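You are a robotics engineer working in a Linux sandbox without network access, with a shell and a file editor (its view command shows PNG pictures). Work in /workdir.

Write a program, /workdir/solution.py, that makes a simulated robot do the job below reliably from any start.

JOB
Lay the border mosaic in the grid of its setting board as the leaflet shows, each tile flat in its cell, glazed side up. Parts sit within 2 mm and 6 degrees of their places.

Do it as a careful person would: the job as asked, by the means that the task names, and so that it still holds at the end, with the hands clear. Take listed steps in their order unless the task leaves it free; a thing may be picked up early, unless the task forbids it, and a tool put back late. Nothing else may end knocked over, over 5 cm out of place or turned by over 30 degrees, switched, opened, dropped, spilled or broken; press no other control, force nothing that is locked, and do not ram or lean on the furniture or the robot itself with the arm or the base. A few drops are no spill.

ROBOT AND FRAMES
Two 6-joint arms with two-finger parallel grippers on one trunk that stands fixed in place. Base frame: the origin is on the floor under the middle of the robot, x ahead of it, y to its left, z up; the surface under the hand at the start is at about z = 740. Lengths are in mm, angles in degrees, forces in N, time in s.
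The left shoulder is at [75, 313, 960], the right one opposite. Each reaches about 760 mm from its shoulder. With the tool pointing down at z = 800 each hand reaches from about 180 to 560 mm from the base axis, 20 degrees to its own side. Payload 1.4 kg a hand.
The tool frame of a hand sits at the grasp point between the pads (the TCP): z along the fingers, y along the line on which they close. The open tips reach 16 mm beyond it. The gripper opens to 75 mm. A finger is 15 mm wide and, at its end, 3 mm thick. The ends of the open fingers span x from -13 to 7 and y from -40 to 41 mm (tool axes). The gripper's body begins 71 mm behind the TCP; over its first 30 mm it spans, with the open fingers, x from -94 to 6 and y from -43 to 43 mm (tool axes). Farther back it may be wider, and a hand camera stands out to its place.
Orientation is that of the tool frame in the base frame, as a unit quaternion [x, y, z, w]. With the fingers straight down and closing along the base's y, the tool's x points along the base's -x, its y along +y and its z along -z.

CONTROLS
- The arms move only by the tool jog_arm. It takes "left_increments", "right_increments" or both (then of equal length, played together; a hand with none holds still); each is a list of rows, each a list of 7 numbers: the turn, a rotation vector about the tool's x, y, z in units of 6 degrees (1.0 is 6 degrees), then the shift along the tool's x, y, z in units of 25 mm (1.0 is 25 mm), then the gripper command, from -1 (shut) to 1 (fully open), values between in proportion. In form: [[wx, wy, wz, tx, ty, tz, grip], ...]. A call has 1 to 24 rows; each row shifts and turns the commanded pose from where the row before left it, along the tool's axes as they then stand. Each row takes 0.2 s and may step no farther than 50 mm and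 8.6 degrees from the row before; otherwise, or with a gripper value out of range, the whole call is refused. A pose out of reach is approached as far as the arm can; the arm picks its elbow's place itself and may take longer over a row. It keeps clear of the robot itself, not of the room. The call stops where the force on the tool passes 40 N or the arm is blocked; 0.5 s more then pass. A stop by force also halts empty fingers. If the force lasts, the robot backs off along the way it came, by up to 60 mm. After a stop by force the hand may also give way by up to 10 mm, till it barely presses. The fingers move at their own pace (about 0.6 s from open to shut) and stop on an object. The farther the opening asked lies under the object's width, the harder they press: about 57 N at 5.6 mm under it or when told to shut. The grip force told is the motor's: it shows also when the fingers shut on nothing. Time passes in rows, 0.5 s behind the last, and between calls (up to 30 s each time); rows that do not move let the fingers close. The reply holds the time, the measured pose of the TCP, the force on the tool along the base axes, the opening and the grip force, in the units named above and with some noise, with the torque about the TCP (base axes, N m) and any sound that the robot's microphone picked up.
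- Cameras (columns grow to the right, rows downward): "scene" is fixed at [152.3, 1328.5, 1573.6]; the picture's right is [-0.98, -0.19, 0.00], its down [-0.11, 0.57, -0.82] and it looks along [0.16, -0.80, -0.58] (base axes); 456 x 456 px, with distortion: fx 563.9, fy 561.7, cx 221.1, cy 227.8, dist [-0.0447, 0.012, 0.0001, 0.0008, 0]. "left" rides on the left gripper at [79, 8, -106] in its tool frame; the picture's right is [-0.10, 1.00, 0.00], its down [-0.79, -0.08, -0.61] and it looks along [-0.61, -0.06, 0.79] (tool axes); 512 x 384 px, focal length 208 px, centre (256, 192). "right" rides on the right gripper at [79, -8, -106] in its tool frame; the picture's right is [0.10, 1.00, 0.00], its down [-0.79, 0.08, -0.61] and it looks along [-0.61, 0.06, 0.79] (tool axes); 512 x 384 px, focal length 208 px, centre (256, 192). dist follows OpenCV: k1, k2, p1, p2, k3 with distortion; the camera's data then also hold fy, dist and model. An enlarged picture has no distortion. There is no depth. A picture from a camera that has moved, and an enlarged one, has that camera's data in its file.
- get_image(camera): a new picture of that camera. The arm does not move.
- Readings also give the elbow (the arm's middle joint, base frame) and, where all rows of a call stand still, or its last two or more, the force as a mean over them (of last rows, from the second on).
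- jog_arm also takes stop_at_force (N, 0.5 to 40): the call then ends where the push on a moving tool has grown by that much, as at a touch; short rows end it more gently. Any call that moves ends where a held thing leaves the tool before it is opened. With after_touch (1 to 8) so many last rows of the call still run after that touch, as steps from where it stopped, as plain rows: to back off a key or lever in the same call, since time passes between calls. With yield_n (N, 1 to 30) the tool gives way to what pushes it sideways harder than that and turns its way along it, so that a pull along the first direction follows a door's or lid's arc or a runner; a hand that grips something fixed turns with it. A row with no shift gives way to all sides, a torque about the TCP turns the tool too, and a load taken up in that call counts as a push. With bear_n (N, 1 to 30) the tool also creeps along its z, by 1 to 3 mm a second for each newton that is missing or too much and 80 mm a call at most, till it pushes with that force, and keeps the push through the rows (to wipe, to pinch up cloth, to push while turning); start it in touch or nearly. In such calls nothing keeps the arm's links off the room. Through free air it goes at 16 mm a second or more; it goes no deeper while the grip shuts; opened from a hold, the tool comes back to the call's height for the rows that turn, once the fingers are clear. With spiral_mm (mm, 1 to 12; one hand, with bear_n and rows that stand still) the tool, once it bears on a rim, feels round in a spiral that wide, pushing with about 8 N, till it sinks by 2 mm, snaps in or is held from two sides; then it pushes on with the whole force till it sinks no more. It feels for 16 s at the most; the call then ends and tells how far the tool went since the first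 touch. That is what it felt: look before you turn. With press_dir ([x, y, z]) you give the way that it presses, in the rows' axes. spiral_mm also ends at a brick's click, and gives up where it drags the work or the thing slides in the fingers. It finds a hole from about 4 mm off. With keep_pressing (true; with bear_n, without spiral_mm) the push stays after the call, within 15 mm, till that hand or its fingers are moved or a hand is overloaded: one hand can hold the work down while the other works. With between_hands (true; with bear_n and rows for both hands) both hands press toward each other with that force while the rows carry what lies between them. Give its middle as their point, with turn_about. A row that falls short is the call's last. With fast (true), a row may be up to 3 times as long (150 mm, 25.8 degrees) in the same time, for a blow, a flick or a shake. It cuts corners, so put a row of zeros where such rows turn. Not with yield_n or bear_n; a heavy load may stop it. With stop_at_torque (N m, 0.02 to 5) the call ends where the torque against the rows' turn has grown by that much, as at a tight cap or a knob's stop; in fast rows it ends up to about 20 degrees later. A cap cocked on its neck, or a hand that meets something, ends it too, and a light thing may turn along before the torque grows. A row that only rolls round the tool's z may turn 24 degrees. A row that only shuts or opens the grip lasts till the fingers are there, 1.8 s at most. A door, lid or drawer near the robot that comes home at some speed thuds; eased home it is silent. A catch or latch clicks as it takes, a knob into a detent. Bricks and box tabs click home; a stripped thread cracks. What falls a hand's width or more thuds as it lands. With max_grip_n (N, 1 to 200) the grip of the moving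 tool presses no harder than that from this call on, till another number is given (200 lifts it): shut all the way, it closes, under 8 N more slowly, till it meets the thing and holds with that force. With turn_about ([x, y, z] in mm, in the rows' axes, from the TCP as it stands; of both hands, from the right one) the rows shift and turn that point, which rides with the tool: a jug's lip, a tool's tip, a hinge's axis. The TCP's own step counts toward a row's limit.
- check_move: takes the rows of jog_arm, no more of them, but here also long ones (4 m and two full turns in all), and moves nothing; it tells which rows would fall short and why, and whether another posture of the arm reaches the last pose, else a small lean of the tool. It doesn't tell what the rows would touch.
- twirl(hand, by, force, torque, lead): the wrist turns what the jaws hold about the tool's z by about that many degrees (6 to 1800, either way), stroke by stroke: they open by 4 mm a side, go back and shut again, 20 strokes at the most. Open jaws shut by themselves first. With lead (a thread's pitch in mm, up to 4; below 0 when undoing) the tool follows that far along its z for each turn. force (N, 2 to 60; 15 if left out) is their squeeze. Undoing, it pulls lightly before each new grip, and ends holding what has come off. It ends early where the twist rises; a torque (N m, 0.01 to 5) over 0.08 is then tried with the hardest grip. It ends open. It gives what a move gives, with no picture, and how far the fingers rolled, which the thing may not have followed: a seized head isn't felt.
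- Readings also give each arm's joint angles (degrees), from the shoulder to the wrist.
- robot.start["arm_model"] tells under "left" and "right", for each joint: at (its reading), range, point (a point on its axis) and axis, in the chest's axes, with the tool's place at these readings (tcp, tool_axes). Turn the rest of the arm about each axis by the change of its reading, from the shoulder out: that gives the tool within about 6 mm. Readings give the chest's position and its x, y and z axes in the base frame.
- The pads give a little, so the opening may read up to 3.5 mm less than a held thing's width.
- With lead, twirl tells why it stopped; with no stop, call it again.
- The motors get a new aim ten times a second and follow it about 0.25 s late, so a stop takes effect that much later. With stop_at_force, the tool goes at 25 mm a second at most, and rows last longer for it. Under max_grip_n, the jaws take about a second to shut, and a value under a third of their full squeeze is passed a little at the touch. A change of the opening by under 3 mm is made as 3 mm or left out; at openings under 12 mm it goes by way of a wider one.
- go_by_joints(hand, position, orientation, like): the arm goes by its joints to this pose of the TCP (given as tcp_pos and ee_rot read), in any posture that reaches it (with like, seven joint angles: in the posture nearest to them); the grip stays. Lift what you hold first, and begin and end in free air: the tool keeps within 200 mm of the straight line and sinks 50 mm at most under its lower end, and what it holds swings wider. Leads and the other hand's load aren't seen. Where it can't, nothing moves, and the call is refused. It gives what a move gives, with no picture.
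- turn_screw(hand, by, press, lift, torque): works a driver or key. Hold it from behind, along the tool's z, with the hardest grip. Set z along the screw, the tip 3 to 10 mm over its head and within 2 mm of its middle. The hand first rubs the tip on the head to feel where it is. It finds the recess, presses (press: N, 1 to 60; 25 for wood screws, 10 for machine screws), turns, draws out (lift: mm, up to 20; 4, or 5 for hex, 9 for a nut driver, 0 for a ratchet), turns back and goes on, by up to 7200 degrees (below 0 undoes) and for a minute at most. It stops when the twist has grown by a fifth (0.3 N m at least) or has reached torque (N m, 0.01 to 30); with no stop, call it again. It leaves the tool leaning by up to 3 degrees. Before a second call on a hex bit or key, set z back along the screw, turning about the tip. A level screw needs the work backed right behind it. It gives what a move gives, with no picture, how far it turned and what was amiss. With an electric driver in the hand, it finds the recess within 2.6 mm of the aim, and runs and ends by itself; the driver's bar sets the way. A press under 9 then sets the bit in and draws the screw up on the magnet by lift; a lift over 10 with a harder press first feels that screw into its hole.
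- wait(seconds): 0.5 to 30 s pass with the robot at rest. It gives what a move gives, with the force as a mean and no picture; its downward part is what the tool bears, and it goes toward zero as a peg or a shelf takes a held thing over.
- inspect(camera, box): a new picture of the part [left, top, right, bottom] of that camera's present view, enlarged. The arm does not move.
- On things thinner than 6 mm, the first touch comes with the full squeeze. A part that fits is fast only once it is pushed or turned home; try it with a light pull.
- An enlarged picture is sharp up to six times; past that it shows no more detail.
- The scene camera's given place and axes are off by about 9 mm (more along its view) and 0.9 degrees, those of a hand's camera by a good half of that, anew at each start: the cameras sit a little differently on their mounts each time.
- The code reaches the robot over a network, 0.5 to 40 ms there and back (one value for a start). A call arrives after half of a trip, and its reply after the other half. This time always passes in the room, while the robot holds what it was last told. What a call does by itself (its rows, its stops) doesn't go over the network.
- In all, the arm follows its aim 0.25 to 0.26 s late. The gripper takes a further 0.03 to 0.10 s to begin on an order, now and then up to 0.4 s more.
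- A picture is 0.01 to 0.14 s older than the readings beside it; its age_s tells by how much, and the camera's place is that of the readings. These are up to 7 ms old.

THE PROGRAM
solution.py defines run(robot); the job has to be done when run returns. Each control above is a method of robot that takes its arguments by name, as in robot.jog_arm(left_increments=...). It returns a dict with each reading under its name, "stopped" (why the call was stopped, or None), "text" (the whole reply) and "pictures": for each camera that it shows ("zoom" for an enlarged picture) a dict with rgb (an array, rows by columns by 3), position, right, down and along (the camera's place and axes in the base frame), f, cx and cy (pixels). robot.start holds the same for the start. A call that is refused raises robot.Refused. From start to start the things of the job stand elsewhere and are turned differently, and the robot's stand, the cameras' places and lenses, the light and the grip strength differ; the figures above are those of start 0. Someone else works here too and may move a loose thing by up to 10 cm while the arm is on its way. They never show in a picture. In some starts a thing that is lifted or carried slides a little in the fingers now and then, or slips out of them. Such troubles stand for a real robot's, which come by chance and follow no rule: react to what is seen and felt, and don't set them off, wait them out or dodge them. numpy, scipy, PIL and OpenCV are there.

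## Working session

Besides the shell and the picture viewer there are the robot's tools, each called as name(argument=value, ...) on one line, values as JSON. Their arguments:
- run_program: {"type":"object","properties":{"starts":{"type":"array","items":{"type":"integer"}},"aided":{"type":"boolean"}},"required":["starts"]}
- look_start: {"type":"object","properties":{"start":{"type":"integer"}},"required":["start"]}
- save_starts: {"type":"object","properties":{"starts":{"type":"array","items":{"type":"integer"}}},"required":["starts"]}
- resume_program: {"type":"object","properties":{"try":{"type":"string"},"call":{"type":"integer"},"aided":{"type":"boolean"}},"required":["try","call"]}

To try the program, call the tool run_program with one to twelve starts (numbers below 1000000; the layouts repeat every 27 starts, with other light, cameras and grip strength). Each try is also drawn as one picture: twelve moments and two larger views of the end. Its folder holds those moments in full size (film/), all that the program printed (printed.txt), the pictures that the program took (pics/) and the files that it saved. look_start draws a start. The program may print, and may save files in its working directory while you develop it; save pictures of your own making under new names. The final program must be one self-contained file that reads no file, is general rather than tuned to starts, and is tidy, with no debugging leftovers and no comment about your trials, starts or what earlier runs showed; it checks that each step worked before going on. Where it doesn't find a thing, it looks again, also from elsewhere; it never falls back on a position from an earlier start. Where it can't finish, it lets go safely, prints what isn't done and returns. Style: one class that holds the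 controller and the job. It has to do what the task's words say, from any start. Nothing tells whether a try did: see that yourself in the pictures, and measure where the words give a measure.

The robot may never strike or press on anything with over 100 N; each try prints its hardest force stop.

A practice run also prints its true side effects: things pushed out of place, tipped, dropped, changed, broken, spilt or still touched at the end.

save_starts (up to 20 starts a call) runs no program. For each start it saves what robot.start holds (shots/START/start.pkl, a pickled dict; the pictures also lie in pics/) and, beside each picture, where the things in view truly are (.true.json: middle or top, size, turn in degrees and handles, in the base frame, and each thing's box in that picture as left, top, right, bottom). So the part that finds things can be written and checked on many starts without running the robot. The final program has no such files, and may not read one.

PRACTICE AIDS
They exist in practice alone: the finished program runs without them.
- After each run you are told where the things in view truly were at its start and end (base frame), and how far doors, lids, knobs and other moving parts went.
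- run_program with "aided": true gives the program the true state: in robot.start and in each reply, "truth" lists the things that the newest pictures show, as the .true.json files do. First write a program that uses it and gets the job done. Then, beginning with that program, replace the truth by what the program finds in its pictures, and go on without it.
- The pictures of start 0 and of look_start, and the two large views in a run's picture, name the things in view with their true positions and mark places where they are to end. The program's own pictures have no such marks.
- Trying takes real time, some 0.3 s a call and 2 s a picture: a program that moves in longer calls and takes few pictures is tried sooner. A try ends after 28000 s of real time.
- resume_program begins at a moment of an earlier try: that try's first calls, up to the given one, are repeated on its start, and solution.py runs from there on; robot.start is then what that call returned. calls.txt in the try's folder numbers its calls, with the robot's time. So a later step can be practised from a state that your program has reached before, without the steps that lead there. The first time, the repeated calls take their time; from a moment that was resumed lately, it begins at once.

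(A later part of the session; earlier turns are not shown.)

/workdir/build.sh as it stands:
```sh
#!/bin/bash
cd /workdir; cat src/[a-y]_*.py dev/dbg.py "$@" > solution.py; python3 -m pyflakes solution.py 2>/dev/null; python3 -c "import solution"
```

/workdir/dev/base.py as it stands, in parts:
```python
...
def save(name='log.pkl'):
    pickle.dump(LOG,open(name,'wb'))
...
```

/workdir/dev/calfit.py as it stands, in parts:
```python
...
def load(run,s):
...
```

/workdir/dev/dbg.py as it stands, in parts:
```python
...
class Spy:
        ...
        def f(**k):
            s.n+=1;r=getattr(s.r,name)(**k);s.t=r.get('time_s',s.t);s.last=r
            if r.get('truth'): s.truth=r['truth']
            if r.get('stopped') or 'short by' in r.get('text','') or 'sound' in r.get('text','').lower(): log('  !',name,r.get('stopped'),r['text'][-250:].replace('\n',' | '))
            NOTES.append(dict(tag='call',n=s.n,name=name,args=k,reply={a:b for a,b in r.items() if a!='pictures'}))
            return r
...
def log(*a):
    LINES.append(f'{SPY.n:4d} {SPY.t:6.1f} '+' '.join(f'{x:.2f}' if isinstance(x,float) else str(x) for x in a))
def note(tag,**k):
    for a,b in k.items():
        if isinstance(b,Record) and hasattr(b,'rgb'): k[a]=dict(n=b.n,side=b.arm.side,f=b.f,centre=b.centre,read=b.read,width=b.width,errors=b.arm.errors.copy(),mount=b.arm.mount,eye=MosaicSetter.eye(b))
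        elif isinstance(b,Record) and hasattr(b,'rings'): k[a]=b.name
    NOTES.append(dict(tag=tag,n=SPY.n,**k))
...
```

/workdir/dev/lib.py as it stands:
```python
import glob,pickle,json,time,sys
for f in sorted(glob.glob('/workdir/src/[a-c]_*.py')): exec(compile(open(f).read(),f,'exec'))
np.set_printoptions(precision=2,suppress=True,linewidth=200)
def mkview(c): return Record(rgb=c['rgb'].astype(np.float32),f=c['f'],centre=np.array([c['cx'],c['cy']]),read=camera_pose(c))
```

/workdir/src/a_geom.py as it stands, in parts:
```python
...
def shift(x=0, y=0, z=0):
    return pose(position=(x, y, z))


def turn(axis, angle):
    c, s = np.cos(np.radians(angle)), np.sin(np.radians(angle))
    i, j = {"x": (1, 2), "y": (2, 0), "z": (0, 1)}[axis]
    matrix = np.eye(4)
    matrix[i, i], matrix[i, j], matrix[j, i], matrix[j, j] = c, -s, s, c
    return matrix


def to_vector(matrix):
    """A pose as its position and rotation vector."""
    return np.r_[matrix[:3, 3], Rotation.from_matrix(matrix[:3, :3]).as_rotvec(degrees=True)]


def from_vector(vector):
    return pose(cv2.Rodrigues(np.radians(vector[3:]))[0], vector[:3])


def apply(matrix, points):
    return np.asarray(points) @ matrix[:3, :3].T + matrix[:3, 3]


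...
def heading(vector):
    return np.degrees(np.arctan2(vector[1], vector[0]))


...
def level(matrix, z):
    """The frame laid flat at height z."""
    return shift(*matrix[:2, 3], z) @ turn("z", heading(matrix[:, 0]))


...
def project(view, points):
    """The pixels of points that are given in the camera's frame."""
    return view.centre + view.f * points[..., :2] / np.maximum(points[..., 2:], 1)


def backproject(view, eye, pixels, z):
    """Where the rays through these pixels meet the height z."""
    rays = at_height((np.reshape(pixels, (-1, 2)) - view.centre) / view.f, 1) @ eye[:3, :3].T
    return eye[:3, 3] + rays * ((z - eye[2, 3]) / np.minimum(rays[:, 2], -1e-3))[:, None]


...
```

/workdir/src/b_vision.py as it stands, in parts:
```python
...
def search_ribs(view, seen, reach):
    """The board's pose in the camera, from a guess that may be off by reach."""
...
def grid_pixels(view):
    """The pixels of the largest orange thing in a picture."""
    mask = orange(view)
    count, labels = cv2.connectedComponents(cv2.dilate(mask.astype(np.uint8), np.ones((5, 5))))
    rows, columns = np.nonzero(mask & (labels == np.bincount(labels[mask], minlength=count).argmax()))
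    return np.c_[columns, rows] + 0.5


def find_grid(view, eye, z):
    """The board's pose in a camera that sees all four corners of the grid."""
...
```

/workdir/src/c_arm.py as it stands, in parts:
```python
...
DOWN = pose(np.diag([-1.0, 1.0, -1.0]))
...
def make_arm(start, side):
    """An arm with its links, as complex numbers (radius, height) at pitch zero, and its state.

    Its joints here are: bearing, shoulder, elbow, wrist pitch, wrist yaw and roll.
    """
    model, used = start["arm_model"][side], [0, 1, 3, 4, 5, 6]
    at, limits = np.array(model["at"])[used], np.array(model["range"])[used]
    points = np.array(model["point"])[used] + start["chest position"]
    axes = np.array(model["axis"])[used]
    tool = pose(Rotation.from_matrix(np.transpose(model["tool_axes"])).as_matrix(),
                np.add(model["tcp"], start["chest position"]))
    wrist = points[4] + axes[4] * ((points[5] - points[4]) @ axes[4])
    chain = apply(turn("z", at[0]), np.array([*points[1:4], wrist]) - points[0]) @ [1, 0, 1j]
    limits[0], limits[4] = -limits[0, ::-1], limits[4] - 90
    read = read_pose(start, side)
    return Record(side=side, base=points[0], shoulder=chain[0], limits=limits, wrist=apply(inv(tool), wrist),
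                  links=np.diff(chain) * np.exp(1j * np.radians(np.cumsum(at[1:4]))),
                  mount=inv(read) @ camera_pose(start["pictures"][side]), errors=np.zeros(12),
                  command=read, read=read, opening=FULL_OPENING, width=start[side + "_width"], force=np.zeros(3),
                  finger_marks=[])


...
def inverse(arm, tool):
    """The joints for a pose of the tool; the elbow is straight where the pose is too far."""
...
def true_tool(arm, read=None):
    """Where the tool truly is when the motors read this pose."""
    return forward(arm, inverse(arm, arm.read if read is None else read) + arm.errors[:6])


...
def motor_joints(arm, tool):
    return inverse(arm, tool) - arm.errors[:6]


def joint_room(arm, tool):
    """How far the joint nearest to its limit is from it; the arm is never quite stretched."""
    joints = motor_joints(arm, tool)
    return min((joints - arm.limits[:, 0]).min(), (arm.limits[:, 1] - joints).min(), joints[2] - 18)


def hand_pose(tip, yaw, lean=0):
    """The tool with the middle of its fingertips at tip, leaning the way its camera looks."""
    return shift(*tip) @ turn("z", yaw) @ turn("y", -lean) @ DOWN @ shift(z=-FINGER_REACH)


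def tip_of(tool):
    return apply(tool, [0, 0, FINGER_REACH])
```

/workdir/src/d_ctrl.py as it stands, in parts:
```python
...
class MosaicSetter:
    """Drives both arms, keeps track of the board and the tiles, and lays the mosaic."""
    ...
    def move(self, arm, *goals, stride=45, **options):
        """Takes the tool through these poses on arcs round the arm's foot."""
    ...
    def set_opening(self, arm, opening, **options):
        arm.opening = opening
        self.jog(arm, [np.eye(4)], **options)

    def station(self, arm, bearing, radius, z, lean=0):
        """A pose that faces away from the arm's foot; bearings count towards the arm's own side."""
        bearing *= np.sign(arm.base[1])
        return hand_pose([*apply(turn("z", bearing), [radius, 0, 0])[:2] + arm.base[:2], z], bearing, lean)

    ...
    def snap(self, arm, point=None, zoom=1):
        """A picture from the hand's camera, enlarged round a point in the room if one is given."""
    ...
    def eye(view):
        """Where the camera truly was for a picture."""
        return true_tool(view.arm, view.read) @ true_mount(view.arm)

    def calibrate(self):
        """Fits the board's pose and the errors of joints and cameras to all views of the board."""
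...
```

View /workdir/pics/z.png

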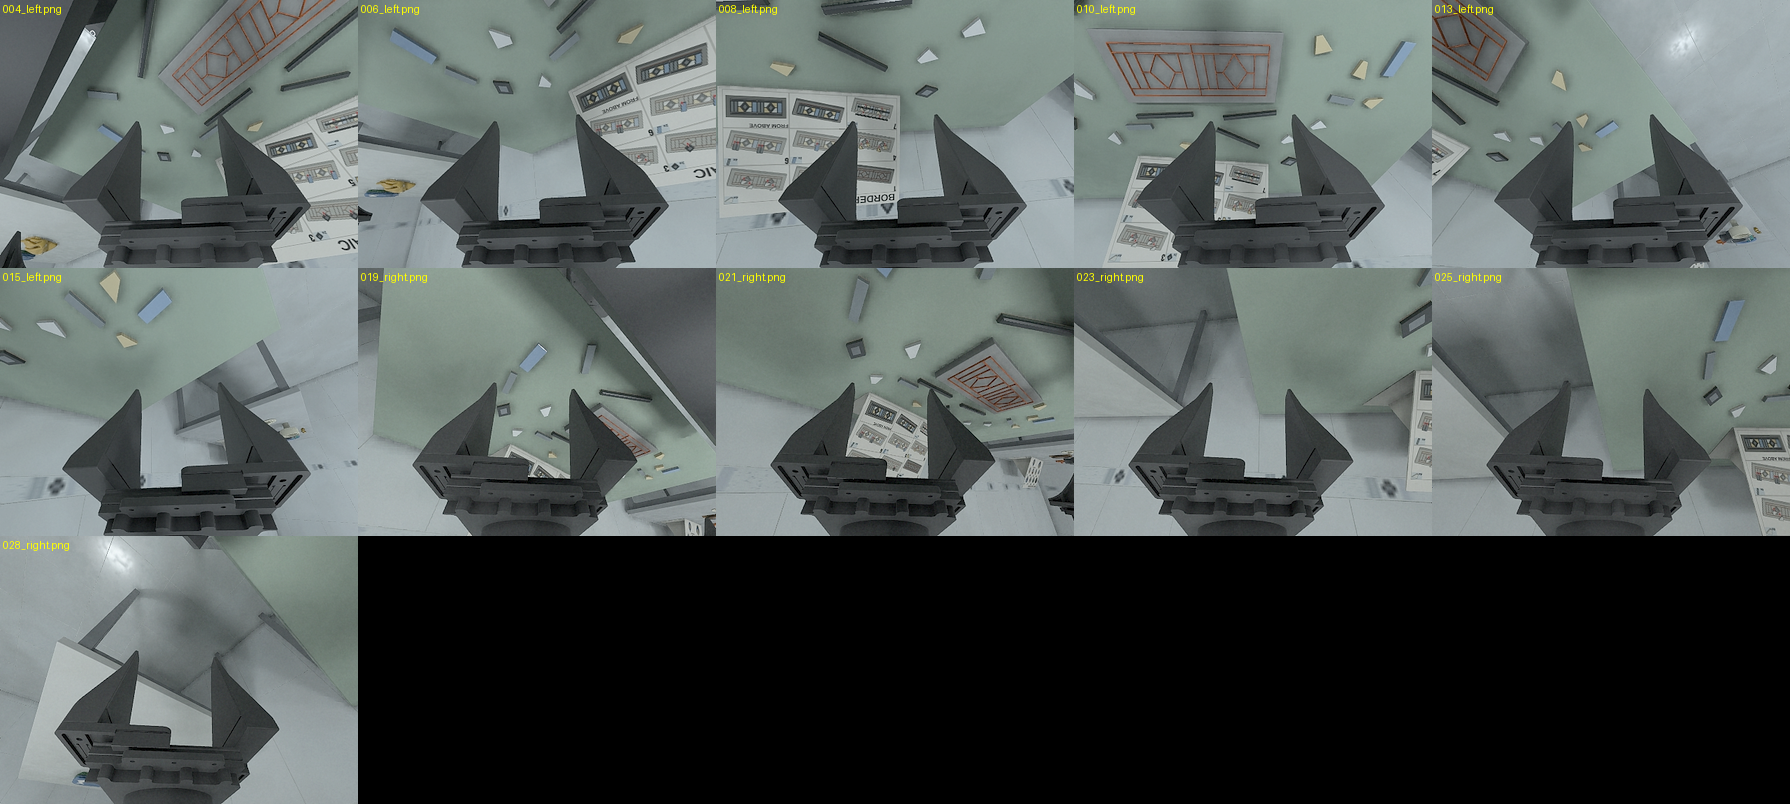

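```bash
cd /workdir; ls runs/009_start2/pics/*.png | xargs -n1 basename | tr '\n' ' '; head -5 runs/009_start2/calls.txt | cut -c1-200; python3 - <<'E'
import sys,pickle,glob
N=pickle.load(open('runs/009_start2/notes.pkl','rb'))['notes']
print([x['view']['n'] for x in N if 'view' in x])
E
```

```text
000_left.png 000_right.png 000_scene.png 003_left.png 006_left.png 008_left.png 010_left.png 013_left.png 015_left.png 018_right.png 021_right.png 023_right.png 025_right.png 028_right.png 030_right.png 034_left.png 036_left.png 038_left.png 041_left.png 043_left.png 045_left.png 048_left.png 050_left.png 052_left.png 055_left.png 057_zoom.png 058_zoom.png 059_zoom.png 061_zoom.png 063_zoom.png 067_zoom.png 069_zoom.png 072_zoom.png 074_zoom.png 078_zoom.png 080_zoom.png 084_zoom.png 086_zoom.png 089_zoom.png 091_zoom.png 095_zoom.png 097_zoom.png 102_right.png 104_right.png 107_zoom.png 108_zoom.png 109_zoom.png 112_zoom.png 114_zoom.png 1 2.2 s jog_arm
2 4.5 s jog_arm
3 4.5 s get_image
4 5.7 s jog_arm
5 5.7 s get_image
[3, 5, 7, 9, 11, 13, 16, 18, 20, 22, 24, 26, 31, 33, 35, 37, 39, 41, 43, 45, 47, 49, 50, 51, 53, 55, 58, 60, 63, 65, 68, 70, 73, 75, 78, 80, 83, 85, 89, 91, 94, 95, 96, 98, 100]
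```

```bash
cd /workdir; cat >> dev/lib.py <<'E'
from PIL import Image
class Run:
    def __init__(s,name):
        s.dir=glob.glob(f'/workdir/runs/{name}')[0];d=pickle.load(open(s.dir+'/notes.pkl','rb'));s.start=d['start'];s.notes=d['notes']
        fs=sorted([f for f in glob.glob(s.dir+'/pics/*.png') if not f.split('/')[-1].startswith('000')],key=lambda f:int(f.split('/')[-1].split('_')[0]))
        s.file=dict(zip([x['n'] for x in s.notes if x['tag']=='call' and x['name'] in('get_image','inspect')],fs))
        s.arms={k:make_arm(s.start,k) for k in('left','right')}
    def get(s,*tags): return [x for x in s.notes if x['tag'] in tags]
    def view(s,x):
        d=x['view'] if 'view' in x else x
        v=Record(**d,rgb=np.array(Image.open(s.file[d['n']]).convert('RGB')).astype(np.float32),arm=s.arms[d['side']]);return v
def bright(rgb,k=1):
    im=(255*(np.clip(rgb,0,255)/255)**.7).astype(np.uint8)
    return im if k==1 else cv2.resize(im,None,fx=k,fy=k,interpolation=cv2.INTER_CUBIC if k>1 else cv2.INTER_AREA)
def grid(ims,cols,out='/workdir/pics/z.png'):
    h=max(i.shape[0] for i in ims);w=max(i.shape[1] for i in ims);W=np.zeros((h*((len(ims)+cols-1)//cols),w*cols,3),np.uint8)
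    for k,i in enumerate(ims): W[k//cols*h:k//cols*h+i.shape[0],k%cols*w:k%cols*w+i.shape[1]]=i
    Image.fromarray(W).save(out)
def label(im,t,y=14): cv2.putText(im,str(t),(3,y),0,.5,(255,255,0),1,cv2.LINE_AA);return im
E
python3 - <<'E'
exec(open('dev/lib.py').read())
r=Run('009_start2');r0=Run('009_start0')
grid([bright(np.array(Image.open(list(r0.file.values())[-1]).convert('RGB')),.9)]+[bright(r.view(x).rgb,.9) for x in r.get('finger')[:5]+r.get('near')[:6]],4)
E
```

```text
(no output)
```

View /workdir/pics/z.png

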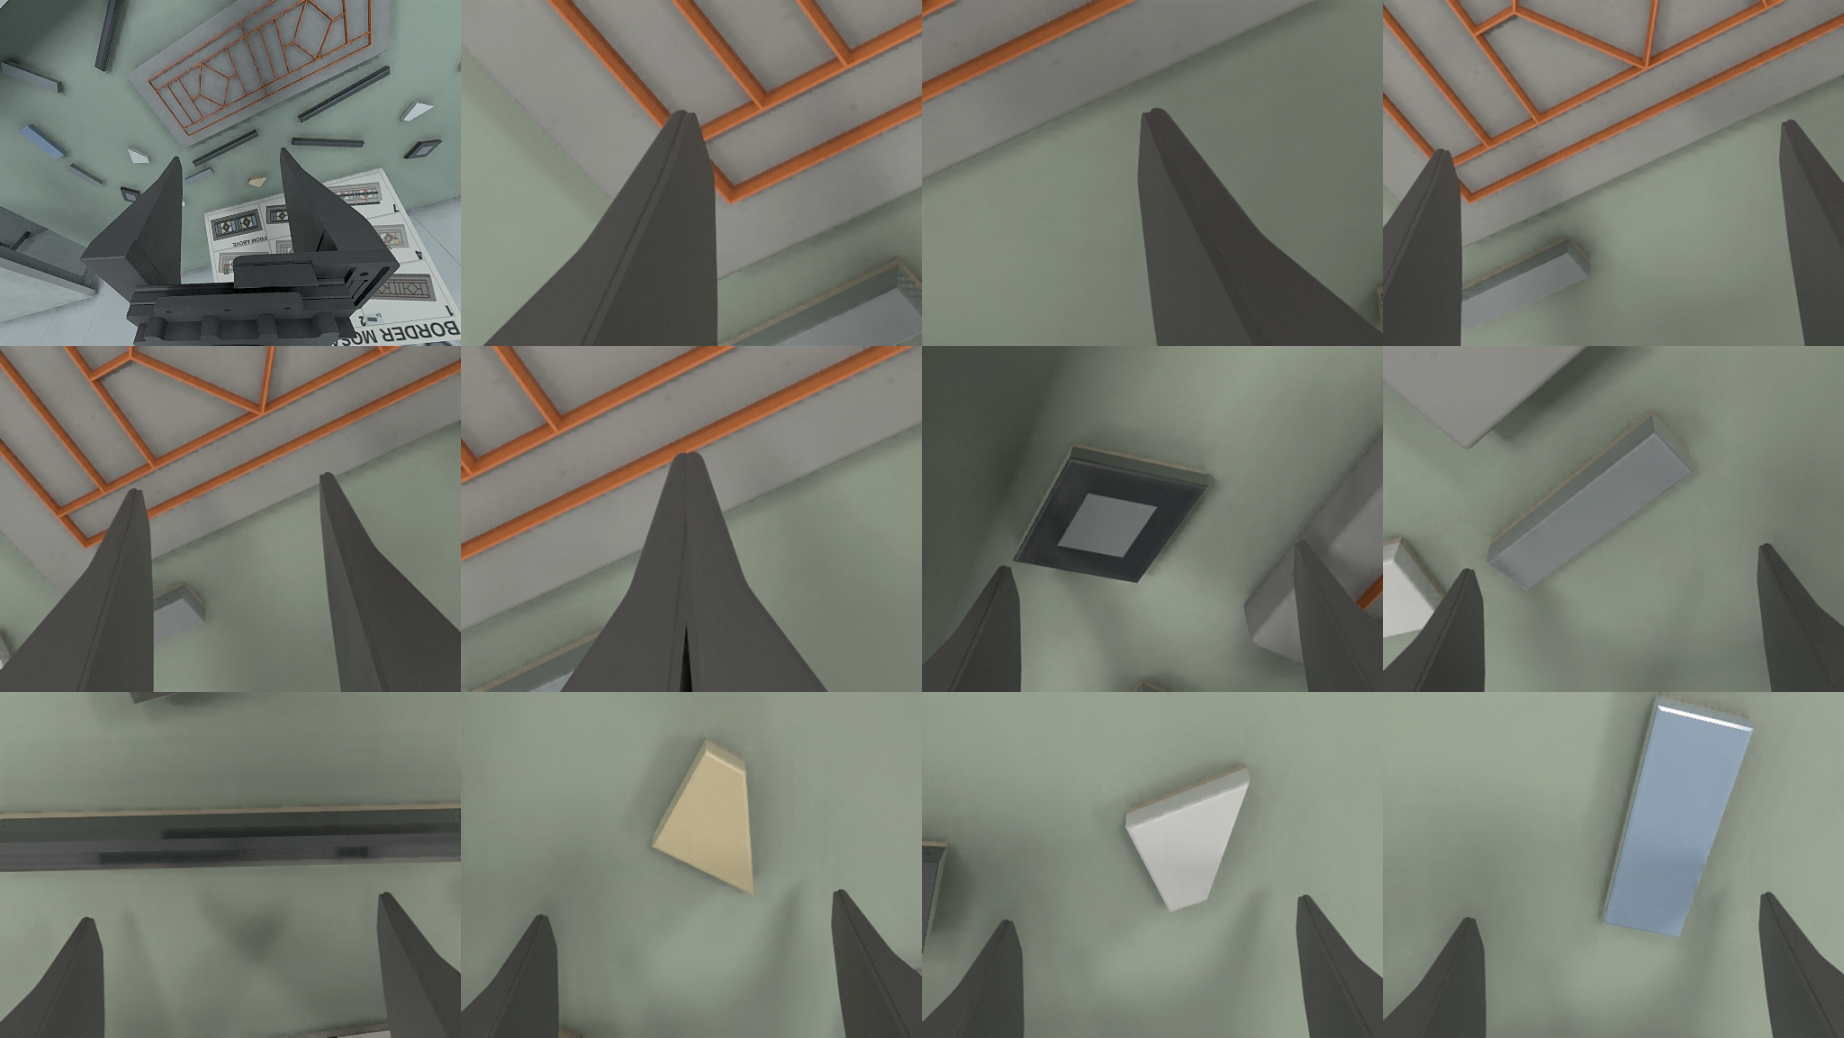

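```bash
cd /workdir; python3 - <<'E'
s=open('src/c_arm.py').read()
s=s.replace('''apply(turn("z", at[0]), np.array''','''apply(turn("z", -at[0] * axes[0, 2]), np.array''')
s=s.replace("limits[0], limits[4] = -limits[0, ::-1], limits[4] - 90","limits[0], limits[4] = np.sort(limits[0] * axes[0, 2]), limits[4] - 90")
open('src/c_arm.py','w').write(s)
exec(open('dev/lib.py').read())
r=Run('009_start2')
for a in r.arms.values(): print(a.links,a.shoulder,a.wrist,a.limits.T[:,0],inverse(a,a.read),to_vector(a.mount))
E
cat > dev/e10.py <<'E'
def main(robot):
    m=MosaicSetter(robot);L,R=m.arms;views=[];truth={}
    def tr():
        for t in robot.truth or []: truth[tuple(t['centre'][:2])]=t
    m.move(R,m.station(R,40,280,950))
    m.move(L,m.station(L,-15,290,950));v=m.snap(L)
    for i in range(3):
        P=backproject(v,m.eye(v),grid_pixels(v),761)[:,:2];c,sz,a=cv2.minAreaRect(P.astype(np.float32));a+=90*(sz[0]>sz[1]);br=heading(np.array(c)-L.base[:2]);a=(a-br+90)%180-90+br
        lean=max(0,(norm(c-L.base[:2])-380)/4)
        m.move(L,hand_pose([*c,761],a,lean)@shift(15,0,-165));v=m.snap(L);f=find_grid(v,m.eye(v),761);log('grid',f and f.matched)
        if f: break
    m.board=level(m.eye(v)@f.pose,760);m.board_views.append((v,f.pose));m.calibrate()
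    def shot(arm,T):
        if joint_room(arm,T)<5: log('skip',motor_joints(arm,T));return
        m.move(arm,T);v=m.snap(arm);p=inv(m.eye(v))@m.board;f=search_ribs(v,p,24)
        log('cal',f and (f.matched,round(f.share,2),to_vector(inv(p)@f.pose)))
        if f and f.matched>100 and f.share>.6: m.board_views.append((v,f.pose));r=m.calibrate();log('   ',arm.errors,m.board[:3,3],float(np.std(r)));note('board',view=v,seen=f.pose)
    b=m.board[:3,3];yaw=heading(b-L.base)
    for dy,lean,h,side in [(35,0,110,0),(80,0,80,0),(80,25,90,0),(30,30,80,50),(-30,25,80,-50),(-80,0,80,0),(-80,25,80,0),(-60,-10,110,0),(0,0,60,60),(0,0,60,-60)]:
        shot(L,hand_pose(b+apply(turn('z',yaw+dy),[35-lean,side,h]),yaw+dy,lean))
    def fingers(arm):
        for w in (75,0):
            m.set_opening(arm,w);T=true_tool(arm)
            if w==75:
                for s in (-1,1): note('finger',view=m.snap(arm,apply(T,[0,s*38,10]),6))
            note('finger',view=m.snap(arm,apply(T,[0,0,10]),3.5 if w else 6))
        m.set_opening(arm,75)
    fingers(L)
    m.move(L,m.station(L,40,280,950))
    yaw=heading(b-R.base)
    for dy,lean,r,z in [(0,25,470,930),(0,15,430,900),(25,10,430,880),(-25,10,430,880),(0,0,450,860),(50,20,450,860),(-50,20,450,860)]:
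        shot(R,hand_pose([*(R.base+apply(turn('z',yaw),[r,0,0]))[:2],z],yaw+dy,lean))
    m.move(R,m.station(R,-20,300,880));fingers(R)
    note('end',errors=[a.errors for a in m.arms],board=m.board)
    if robot.start['left_tcp_pos'][0]==233.1:
        m.move(R,hand_pose([390,-40,940],0));m.set_opening(L,30)
        for roll in (0,90):
            T=shift(360,0,845)@turn('x',-65)@turn('z',roll-90)@DOWN@shift(z=-16)
            log(motor_joints(L,T));m.move(L,shift(0,80,30)@T,T);note('side',view=m.snap(R),tool=true_tool(L));note('side',view=m.snap(R,tip_of(T),6),tool=true_tool(L))
            m.move(L,shift(0,80,30)@T)
E
./build.sh dev/e10.py
```

```text
[  0.01+264.03j -59.96+245.01j   0.07 +73.96j] (20.00622553315842+40.89999999999998j) [ -43.9     0.03 -166.31] [-173.  148.] [ 35.37   5.11  89.59  85.13   0.44 -35.26] [  79.      7.91 -106.08  -28.51  -31.36   91.77]
[ -0.04+264.02j -59.94+245.01j   0.06 +73.98j] (20.06085375052677+40.89999999999998j) [ -43.92    0.03 -166.31] [-148.  173.] [ 20.3   19.5   85.63  74.75   0.32 -20.18] [  78.62   -7.51 -105.55  -30.59  -27.7    81.04]
```

run_program(starts=[0,5])

```text
start 0: the program ran to its end; ended at 70 s after 65 calls; force stops 0; side effects: none; picture: runs/010_start0/film.png
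truly, at the start (base frame, mm): wide bar tile middle [304.0, -132.0, 745.0], turned 87.0 degrees; lozenge tile middle [479.0, -101.0, 745.0], turned -88.0 degrees; narrow bar tile middle [426.0, 580.0, 745.0], turned -11.0 degrees; narrow bar tile middle [502.0, 66.0, 745.0], turned -178.0 degrees; corner tile middle [402.0, -4.0, 745.0], turned 153.0 degrees; corner tile middle [542.0, -12.0, 745.0], turned 125.0 degrees; corner tile middle [308.0, 497.0, 745.0], turned -77.0 degrees; corner tile middle [427.0, 662.0, 745.0], turned -29.0 degrees; pencil tile middle [235.0, 115.0, 747.0], turned 118.0 degrees; pencil tile middle [467.0, 144.0, 747.0], turned -88.0 degrees; wide bar tile middle [335.0, 662.0, 745.0], turned -96.0 degrees; lozenge tile middle [657.0, 494.0, 745.0], turned -165.0 degrees; narrow bar tile middle [233.0, -39.0, 745.0], turned -52.0 degrees; narrow bar tile middle [390.0, -138.0, 745.0], turned 100.0 degrees; corner tile middle [507.0, 548.0, 745.0], turned 48.0 degrees; corner tile middle [559.0, 473.0, 745.0], turned 52.0 degrees
truly, at the end (base frame, mm): wide bar tile middle [304.0, -132.0, 745.0], turned 87.0 degrees; lozenge tile middle [479.0, -101.0, 745.0], turned -88.0 degrees; narrow bar tile middle [426.0, 580.0, 745.0], turned -11.0 degrees; narrow bar tile middle [502.0, 66.0, 745.0], turned -178.0 degrees; corner tile middle [402.0, -4.0, 745.0], turned 153.0 degrees; corner tile middle [542.0, -12.0, 745.0], turned 125.0 degrees; corner tile middle [308.0, 497.0, 745.0], turned -77.0 degrees; corner tile middle [427.0, 662.0, 745.0], turned -29.0 degrees; pencil tile middle [235.0, 115.0, 747.0], turned 118.0 degrees; pencil tile middle [467.0, 144.0, 747.0], turned -88.0 degrees; wide bar tile middle [335.0, 662.0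, 745.0], turned -96.0 degrees; lozenge tile middle [657.0, 494.0, 745.0], turned -165.0 degrees; narrow bar tile middle [233.0, -39.0, 745.0], turned -52.0 degrees; narrow bar tile middle [390.0, -138.0, 745.0], turned 100.0 degrees; corner tile middle [507.0, 548.0, 745.0], turned 48.0 degrees; corner tile middle [559.0, 473.0, 745.0], turned 52.0 degrees
calls 65 sim 69.8 real 107 cpu 9

start 5: the program ran to its end; ended at 56 s after 55 calls; force stops 0; side effects: none; picture: runs/010_start5/film.png
truly, at the start (base frame, mm): wide bar tile middle [546.0, -20.0, 745.0], turned 152.0 degrees; lozenge tile middle [375.0, -67.0, 745.0], turned -106.0 degrees; narrow bar tile middle [383.0, 722.0, 745.0], turned -2.0 degrees; narrow bar tile middle [630.0, -151.0, 745.0], turned -66.0 degrees; corner tile middle [360.0, -247.0, 745.0], turned -51.0 degrees; corner tile middle [550.0, -189.0, 745.0], turned -177.0 degrees; corner tile middle [443.0, 496.0, 745.0], turned -107.0 degrees; corner tile middle [320.0, 545.0, 745.0], turned 55.0 degrees; pencil tile middle [484.0, -69.0, 747.0], turned 103.0 degrees; pencil tile middle [469.0, 56.0, 747.0], turned -178.0 degrees; wide bar tile middle [477.0, 386.0, 745.0], turned -66.0 degrees; lozenge tile middle [504.0, 674.0, 745.0], turned 146.0 degrees; narrow bar tile middle [550.0, 258.0, 745.0], turned 31.0 degrees; narrow bar tile middle [240.0, -25.0, 745.0], turned 78.0 degrees; corner tile middle [293.0, 644.0, 745.0], turned 133.0 degrees; corner tile middle [503.0, 492.0, 745.0], turned -170.0 degrees
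truly, at the end (base frame, mm): wide bar tile middle [546.0, -20.0, 745.0], turned 152.0 degrees; lozenge tile middle [375.0, -67.0, 745.0], turned -106.0 degrees; narrow bar tile middle [383.0, 722.0, 745.0], turned -2.0 degrees; narrow bar tile middle [630.0, -151.0, 745.0], turned -66.0 degrees; corner tile middle [360.0, -247.0, 745.0], turned -51.0 degrees; corner tile middle [550.0, -189.0, 745.0], turned -177.0 degrees; corner tile middle [443.0, 496.0, 745.0], turned -107.0 degrees; corner tile middle [320.0, 545.0, 745.0], turned 55.0 degrees; pencil tile middle [484.0, -69.0, 747.0], turned 103.0 degrees; pencil tile middle [469.0, 56.0, 747.0], turned -178.0 degrees; wide bar tile middle [477.0, 386.0, 745.0], turned -66.0 degrees; lozenge tile middle [504.0, 674.0, 745.0], turned 146.0 degrees; narrow bar tile middle [550.0, 258.0, 745.0], turned 31.0 degrees; narrow bar tile middle [240.0, -25.0, 745.0], turned 78.0 degrees; corner tile middle [293.0, 644.0, 745.0], turned 133.0 degrees; corner tile middle [503.0, 492.0, 745.0], turned -170.0 degrees
calls 55 sim 56.3 real 90 cpu 9
```

```bash
cd /workdir; for s in 0 5; do grep -v "cal (" runs/010_start$s/log.txt | cut -c1-150 | sed -n '10,30p'; done; python3 - <<'E'
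exec(open('dev/lib.py').read())
r=Run('010_start0')
grid([bright(r.view(x).rgb,1.4) for x in r.get('side')],2)
E
```

```text
  23   25.5     [ 0.   -0.05  0.14 -2.82  2.   -2.77  1.29  0.78  3.57  0.18 -0.1  -0.05] [368.65 256.96 761.73] 0.55
  25   27.1     [-0.   -0.07  0.18 -2.85  2.   -2.82  1.31  0.87  3.52  0.17 -0.11 -0.06] [368.55 256.93 761.77] 0.55
  35   37.8     [ 0.81  0.71 -0.6  -2.12 -1.41 -1.68  2.17  0.29  1.19  0.   -0.03 -0.04] [368.8  257.66 761.96] 0.55
  37   39.5     [ 1.04  0.57 -0.31 -2.33 -1.88 -2.5   1.22 -0.01 -0.82 -0.05 -0.07 -0.03] [368.4  254.74 762.16] 0.58
  43   45.2     [ 0.63 -0.01  0.93 -3.05 -1.8  -2.73  3.12  1.94 -1.24 -0.08 -0.08 -0.08] [368.08 252.69 762.3 ] 0.72
  45   47.8     [ 0.77  0.3   0.54 -3.18 -2.07 -2.88  2.31  1.48 -3.36  0.13  0.09  0.08] [368.07 252.41 762.34] 0.71
  47   51.6     [ 0.63  0.2   0.58 -3.03 -1.84 -2.78  2.84  1.6  -2.47  0.14 -0.07 -0.07] [368.08 252.37 762.51] 0.72
  56   59.3   ! jog_arm None w 5 (row 5: joint 4 at its end (1 is at the shoulder); short by 11.0 mm and 1.0 degrees) | right joints allow a turn abou
  57   60.2 [-26.26  22.11 130.5  -14.19 -55.79 -36.83]
  61   65.5 [-20.58  34.13 121.49 -10.93 -59.53  45.59]
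  23   24.4     [-0.   -0.52  1.15  4.28 -1.11 -0.47  0.11  2.97 -2.13 -0.04 -0.01  0.  ] [335.49 247.9  764.38] 0.74
  25   26.1     [-0.   -0.54  1.14  4.3  -1.11 -0.51  0.07  3.11 -2.2  -0.04 -0.01 -0.  ] [335.47 247.92 764.69] 0.72
  35   36.6     [ 0.93 -1.37  1.19  2.52 -0.62 -1.02  2.47 -1.03 -2.08 -0.03 -0.01 -0.05] [336.68 253.42 764.82] 0.73
  37   38.0     [ 1.01 -1.47  1.5   2.19 -0.73 -1.02  1.69 -0.15 -1.51 -0.   -0.02 -0.03] [336.83 253.92 765.15] 0.73
  43   43.7     [ 1.37 -0.4   0.59  2.   -0.87 -0.86 -1.85  1.05 -3.67 -0.06 -0.04  0.04] [337.35 257.57 764.77] 0.81
  45   46.3     [ 1.75 -0.51  0.58  1.88 -1.49 -1.12 -4.18  0.64 -3.55  0.19  0.34  0.41] [337.47 257.76 764.95] 0.81
  47   50.1     [ 1.61 -0.81  0.88  1.78 -1.13 -1.05 -3.88  0.78 -2.5   0.42  0.16  0.25] [337.46 257.78 765.05] 0.83
```

View /workdir/pics/z.png

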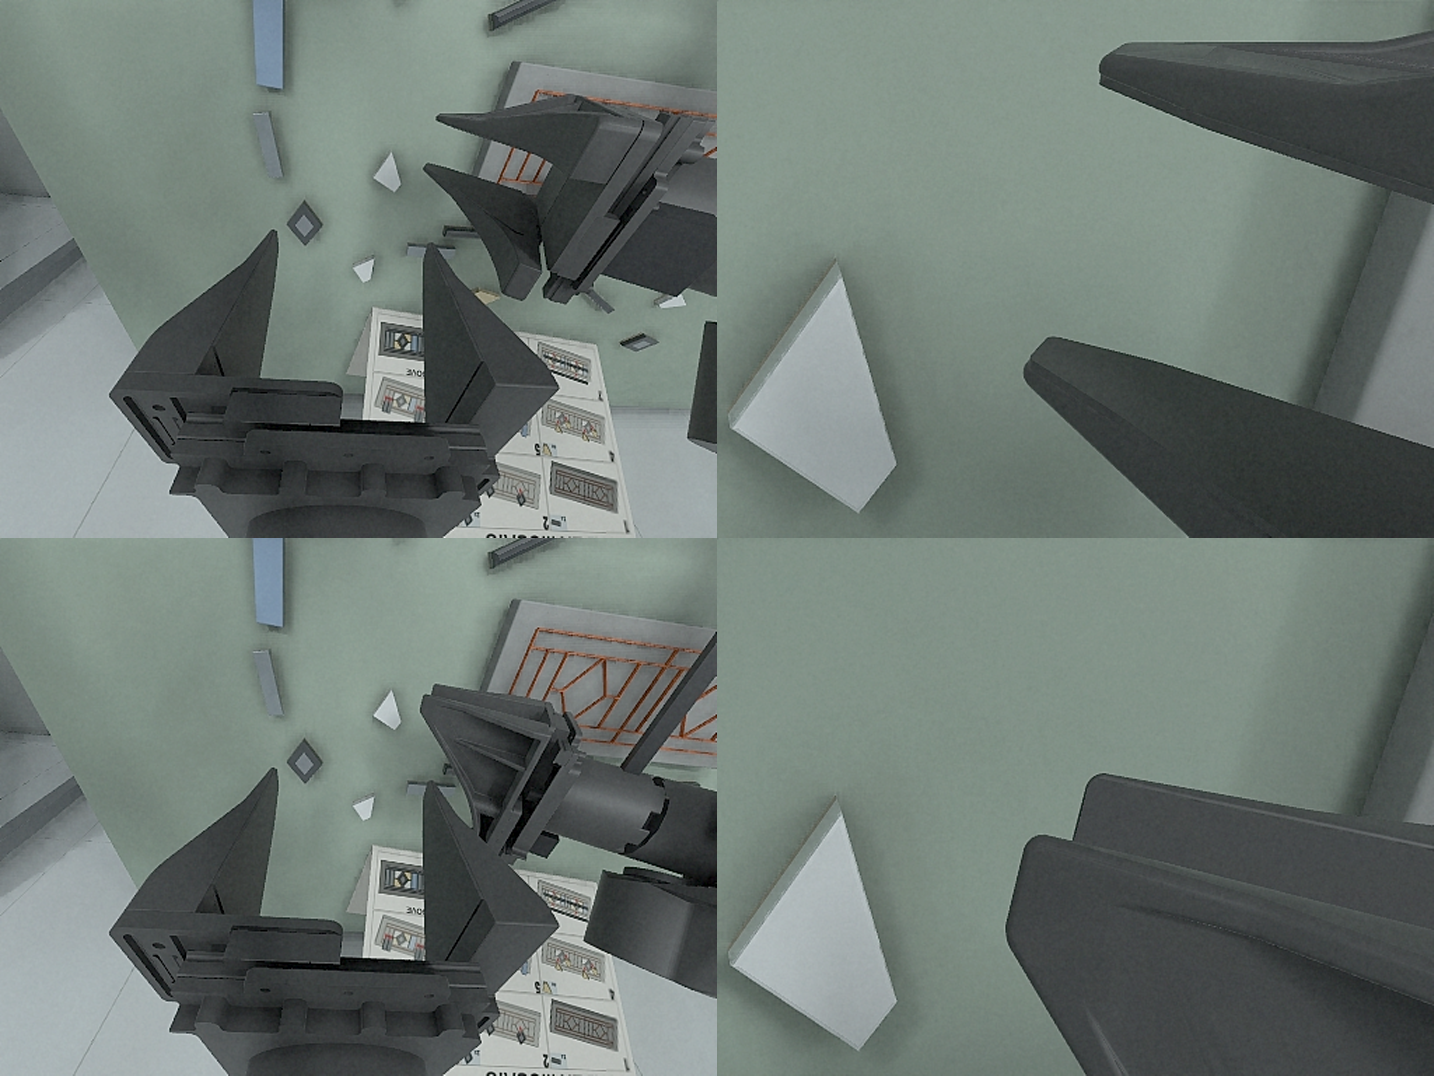

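```bash
cd /workdir; cat >> src/b_vision.py <<'E'

def finger_apex(view, near, radius):
    """The pixel of the end of the dark finger that reaches up to within radius of the pixel near."""
    brightness = cv2.GaussianBlur(view.rgb.max(2), (0, 0), 0.8)
    height, width = brightness.shape
    left, right = np.clip([near[0] - radius, near[0] + radius], 0, width).astype(int)
    top, bottom = np.clip([near[1] - radius, near[1] + 2 * radius], 0, height).astype(int)
    patch = brightness[top:bottom, left:right]
    limit = (np.percentile(patch[-10:], 5) + np.median(patch[:len(patch) // 3])) / 2
    count, labels = cv2.connectedComponents((patch < limit).astype(np.uint8))
    finger = labels == 1 + np.bincount(labels[-1], minlength=count + 1)[1:].argmax()
    rows, columns = np.nonzero(finger)
    if len(rows) < 100 or rows.min() == 0:
        return None
    end = rows < rows.min() + 0.008 * view.f
    return np.array([left + columns[end].mean(), top + rows[end].mean()]) + 0.5

E
python3 - <<'E'
exec(open('dev/lib.py').read())
r=Run('010_start0');x=r.get('side')[3];v=r.view(x);T=inv(x['tool'])@v.eye
print(to_vector(T))
for y,pts in ((15*np.sign(T[1,3]),[(1034,835),(1022,848),(1006,928),(1010,945),(1085,1075),(1434,925)]),(-15*np.sign(T[1,3]),[(1100,773),(1086,785),(1074,838),(1434,828)])):
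    for p in pts:
        uv=(np.array(p)-[717,538])/1.4;d=T[:3,:3]@np.r_[(uv-v.centre)/v.f,1];print(T[:3,3]+d*(y-T[1,3])/d[1])
for name in ('009_start2','009_start7','009_start12','010_start0','010_start5'):
    r=Run(name);E=r.get('end')[0]['errors']
    for side,e in zip(('left','right'),E):
        if side=='right' and name[:3]=='009': continue
        a=r.arms[side];M=a.mount@from_vector(e[6:]);out=[]
        for x in r.get('finger'):
            v=r.view(x)
            if v.side!=side or (v.f>1000 and v.width>10): continue
            for y in ([-v.width/2-1.3,v.width/2+1.3] if v.width>10 else [0]):
                p=project(v,apply(inv(M),[5,y,15]));q=finger_apex(v,p,v.f*.07)
                if q is None: out.append(None);continue
                d=M[:3,:3]@np.r_[(q-v.centre)/v.f,1];out.append((M[:3,3]+d*(15-M[2,3])/d[2])[:2].round(2).tolist()+[v.width])
        print(name,side,e[6:9],out)
E
```

```text
[  56.8  -220.29  -16.86  -82.38   22.81   90.44]
[  4.1  -15.    19.92]
[  2.43 -15.    20.89]
[ -6.67 -15.    20.45]
[ -8.45 -15.    19.5 ]
[-21.06 -15.     6.86]
[  4.88 -15.   -24.04]
[ 5.46 15.   19.09]
[ 3.72 15.   20.41]
[-2.79 15.   20.16]
[  7.9  15.  -21. ]
009_start2 left [-0.2  -3.28 -5.08] [[5.36, -38.96, 75.1], [5.34, 39.43, 75.1], [5.35, -21.41, 40.0], [5.4, 21.87, 40.0], [5.55, 0.34, 0.0]]
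009_start7 left [ 1.16  1.14 -2.37] [[6.42, -39.23, 75.1], [6.95, 38.71, 75.1], [6.58, -21.81, 40.0], [6.95, 21.12, 40.0], [6.89, -0.16, 0.0]]
009_start12 left [-3.52  0.55 -6.46] [[6.0, -39.31, 75.0], None, None, [6.17, 21.1, 40.0], [10.05, -8.72, 0.0]]
010_start0 left [1.33 1.07 3.33] [[4.24, -40.01, 74.9], [5.61, 40.15, 74.9], [4.38, -0.0, 0.0]]
010_start0 right [ 2.84  1.6  -2.47] [[4.48, -39.57, 74.9], [4.9, 38.63, 74.9], [4.83, -0.43, 0.0]]
010_start5 left [ 0.03  3.12 -2.2 ] [[5.59, -38.11, 75.0], [4.31, 40.87, 75.0], [5.11, 1.4, 0.0]]
010_start5 right [-3.88  0.78 -2.5 ] [[7.9, -36.24, 75.0], None, [7.48, 1.68, 0.0]]
```

```bash
cd /workdir; python3 - <<'E'
exec(open('dev/lib.py').read())
import collections
D=collections.defaultdict(list)
for s in range(14):
  for side in('left','right'):
    rgb=np.array(Image.open(f'shots/{s}/pics/000_{side}.png').convert('RGB')).astype(np.float32);L=np.log(cv2.GaussianBlur(rgb,(0,0),.7)+4)
    a=L[...,1]-L[...,0];b=L[...,1]-L[...,2];g=(a+b>.15)&(a>.03)&(b>.03)
    if g.sum()<3000: continue
    tab=np.median(L[g],axis=0);D['table'].append([tab[1]-tab[0],tab[1]-tab[2],np.exp(tab[1]),g.mean()])
    D['finger'].append([*(lambda d:[d[1]-d[0],d[1]-d[2],d[1]])(np.median(L[250:280,130:170].reshape(-1,3),axis=0)-tab),0])
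    for t in json.load(open(f'shots/{s}/pics/000_{side}.true.json'))['things']:
        if 'box' not in t: continue
        l,tp,r,bt=t['box']
        if min(r-l,bt-tp)<14 or tp<2 or l<2 or r>510 or bt>150: continue
        x,y=(l+r)//2,(tp+bt)//2+1;d=np.median(L[y-1:y+2,x-1:x+2].reshape(-1,3),axis=0)-tab;v=[d[1]-d[0],d[1]-d[2],d[1],0];n=t['name'][:3]
        if n=='cor': n='yel' if v[1]>.05 else 'whi'
        D[n].append(v)
for k,v in D.items(): v=np.array(v);print(k,len(v),'med',np.median(v,0),'p5',np.percentile(v,5,axis=0),'p95',np.percentile(v,95,axis=0))
E
```

```text
table 28 med [  0.1    0.13 114.56   0.44] p5 [ 0.06  0.06 98.82  0.28] p95 [  0.16   0.16 131.67   0.51]
finger 28 med [-0.09 -0.1  -1.02  0.  ] p5 [-0.1  -0.11 -1.21  0.  ] p95 [-0.08 -0.08 -0.86  0.  ]
wid 13 med [ 0.07 -0.29  0.09  0.  ] p5 [ 0.07 -0.3  -0.02  0.  ] p95 [ 0.08 -0.28  0.15  0.  ]
pen 1 med [-0.07 -0.13 -0.79  0.  ] p5 [-0.07 -0.13 -0.79  0.  ] p95 [-0.07 -0.13 -0.79  0.  ]
loz 2 med [-0.05 -0.15 -0.16  0.  ] p5 [-0.05 -0.15 -0.16  0.  ] p95 [-0.04 -0.14 -0.15  0.  ]
whi 22 med [-0.08 -0.11  0.4   0.  ] p5 [-0.09 -0.12  0.27  0.  ] p95 [-0.08 -0.1   0.52  0.  ]
nar 20 med [-0.03 -0.14 -0.14  0.  ] p5 [-0.03 -0.15 -0.21  0.  ] p95 [-0.01 -0.13 -0.05  0.  ]
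yel 5 med [-0.18  0.15  0.31  0.  ] p5 [-0.19  0.14  0.18  0.  ] p95 [-0.18  0.16  0.33  0.  ]
```

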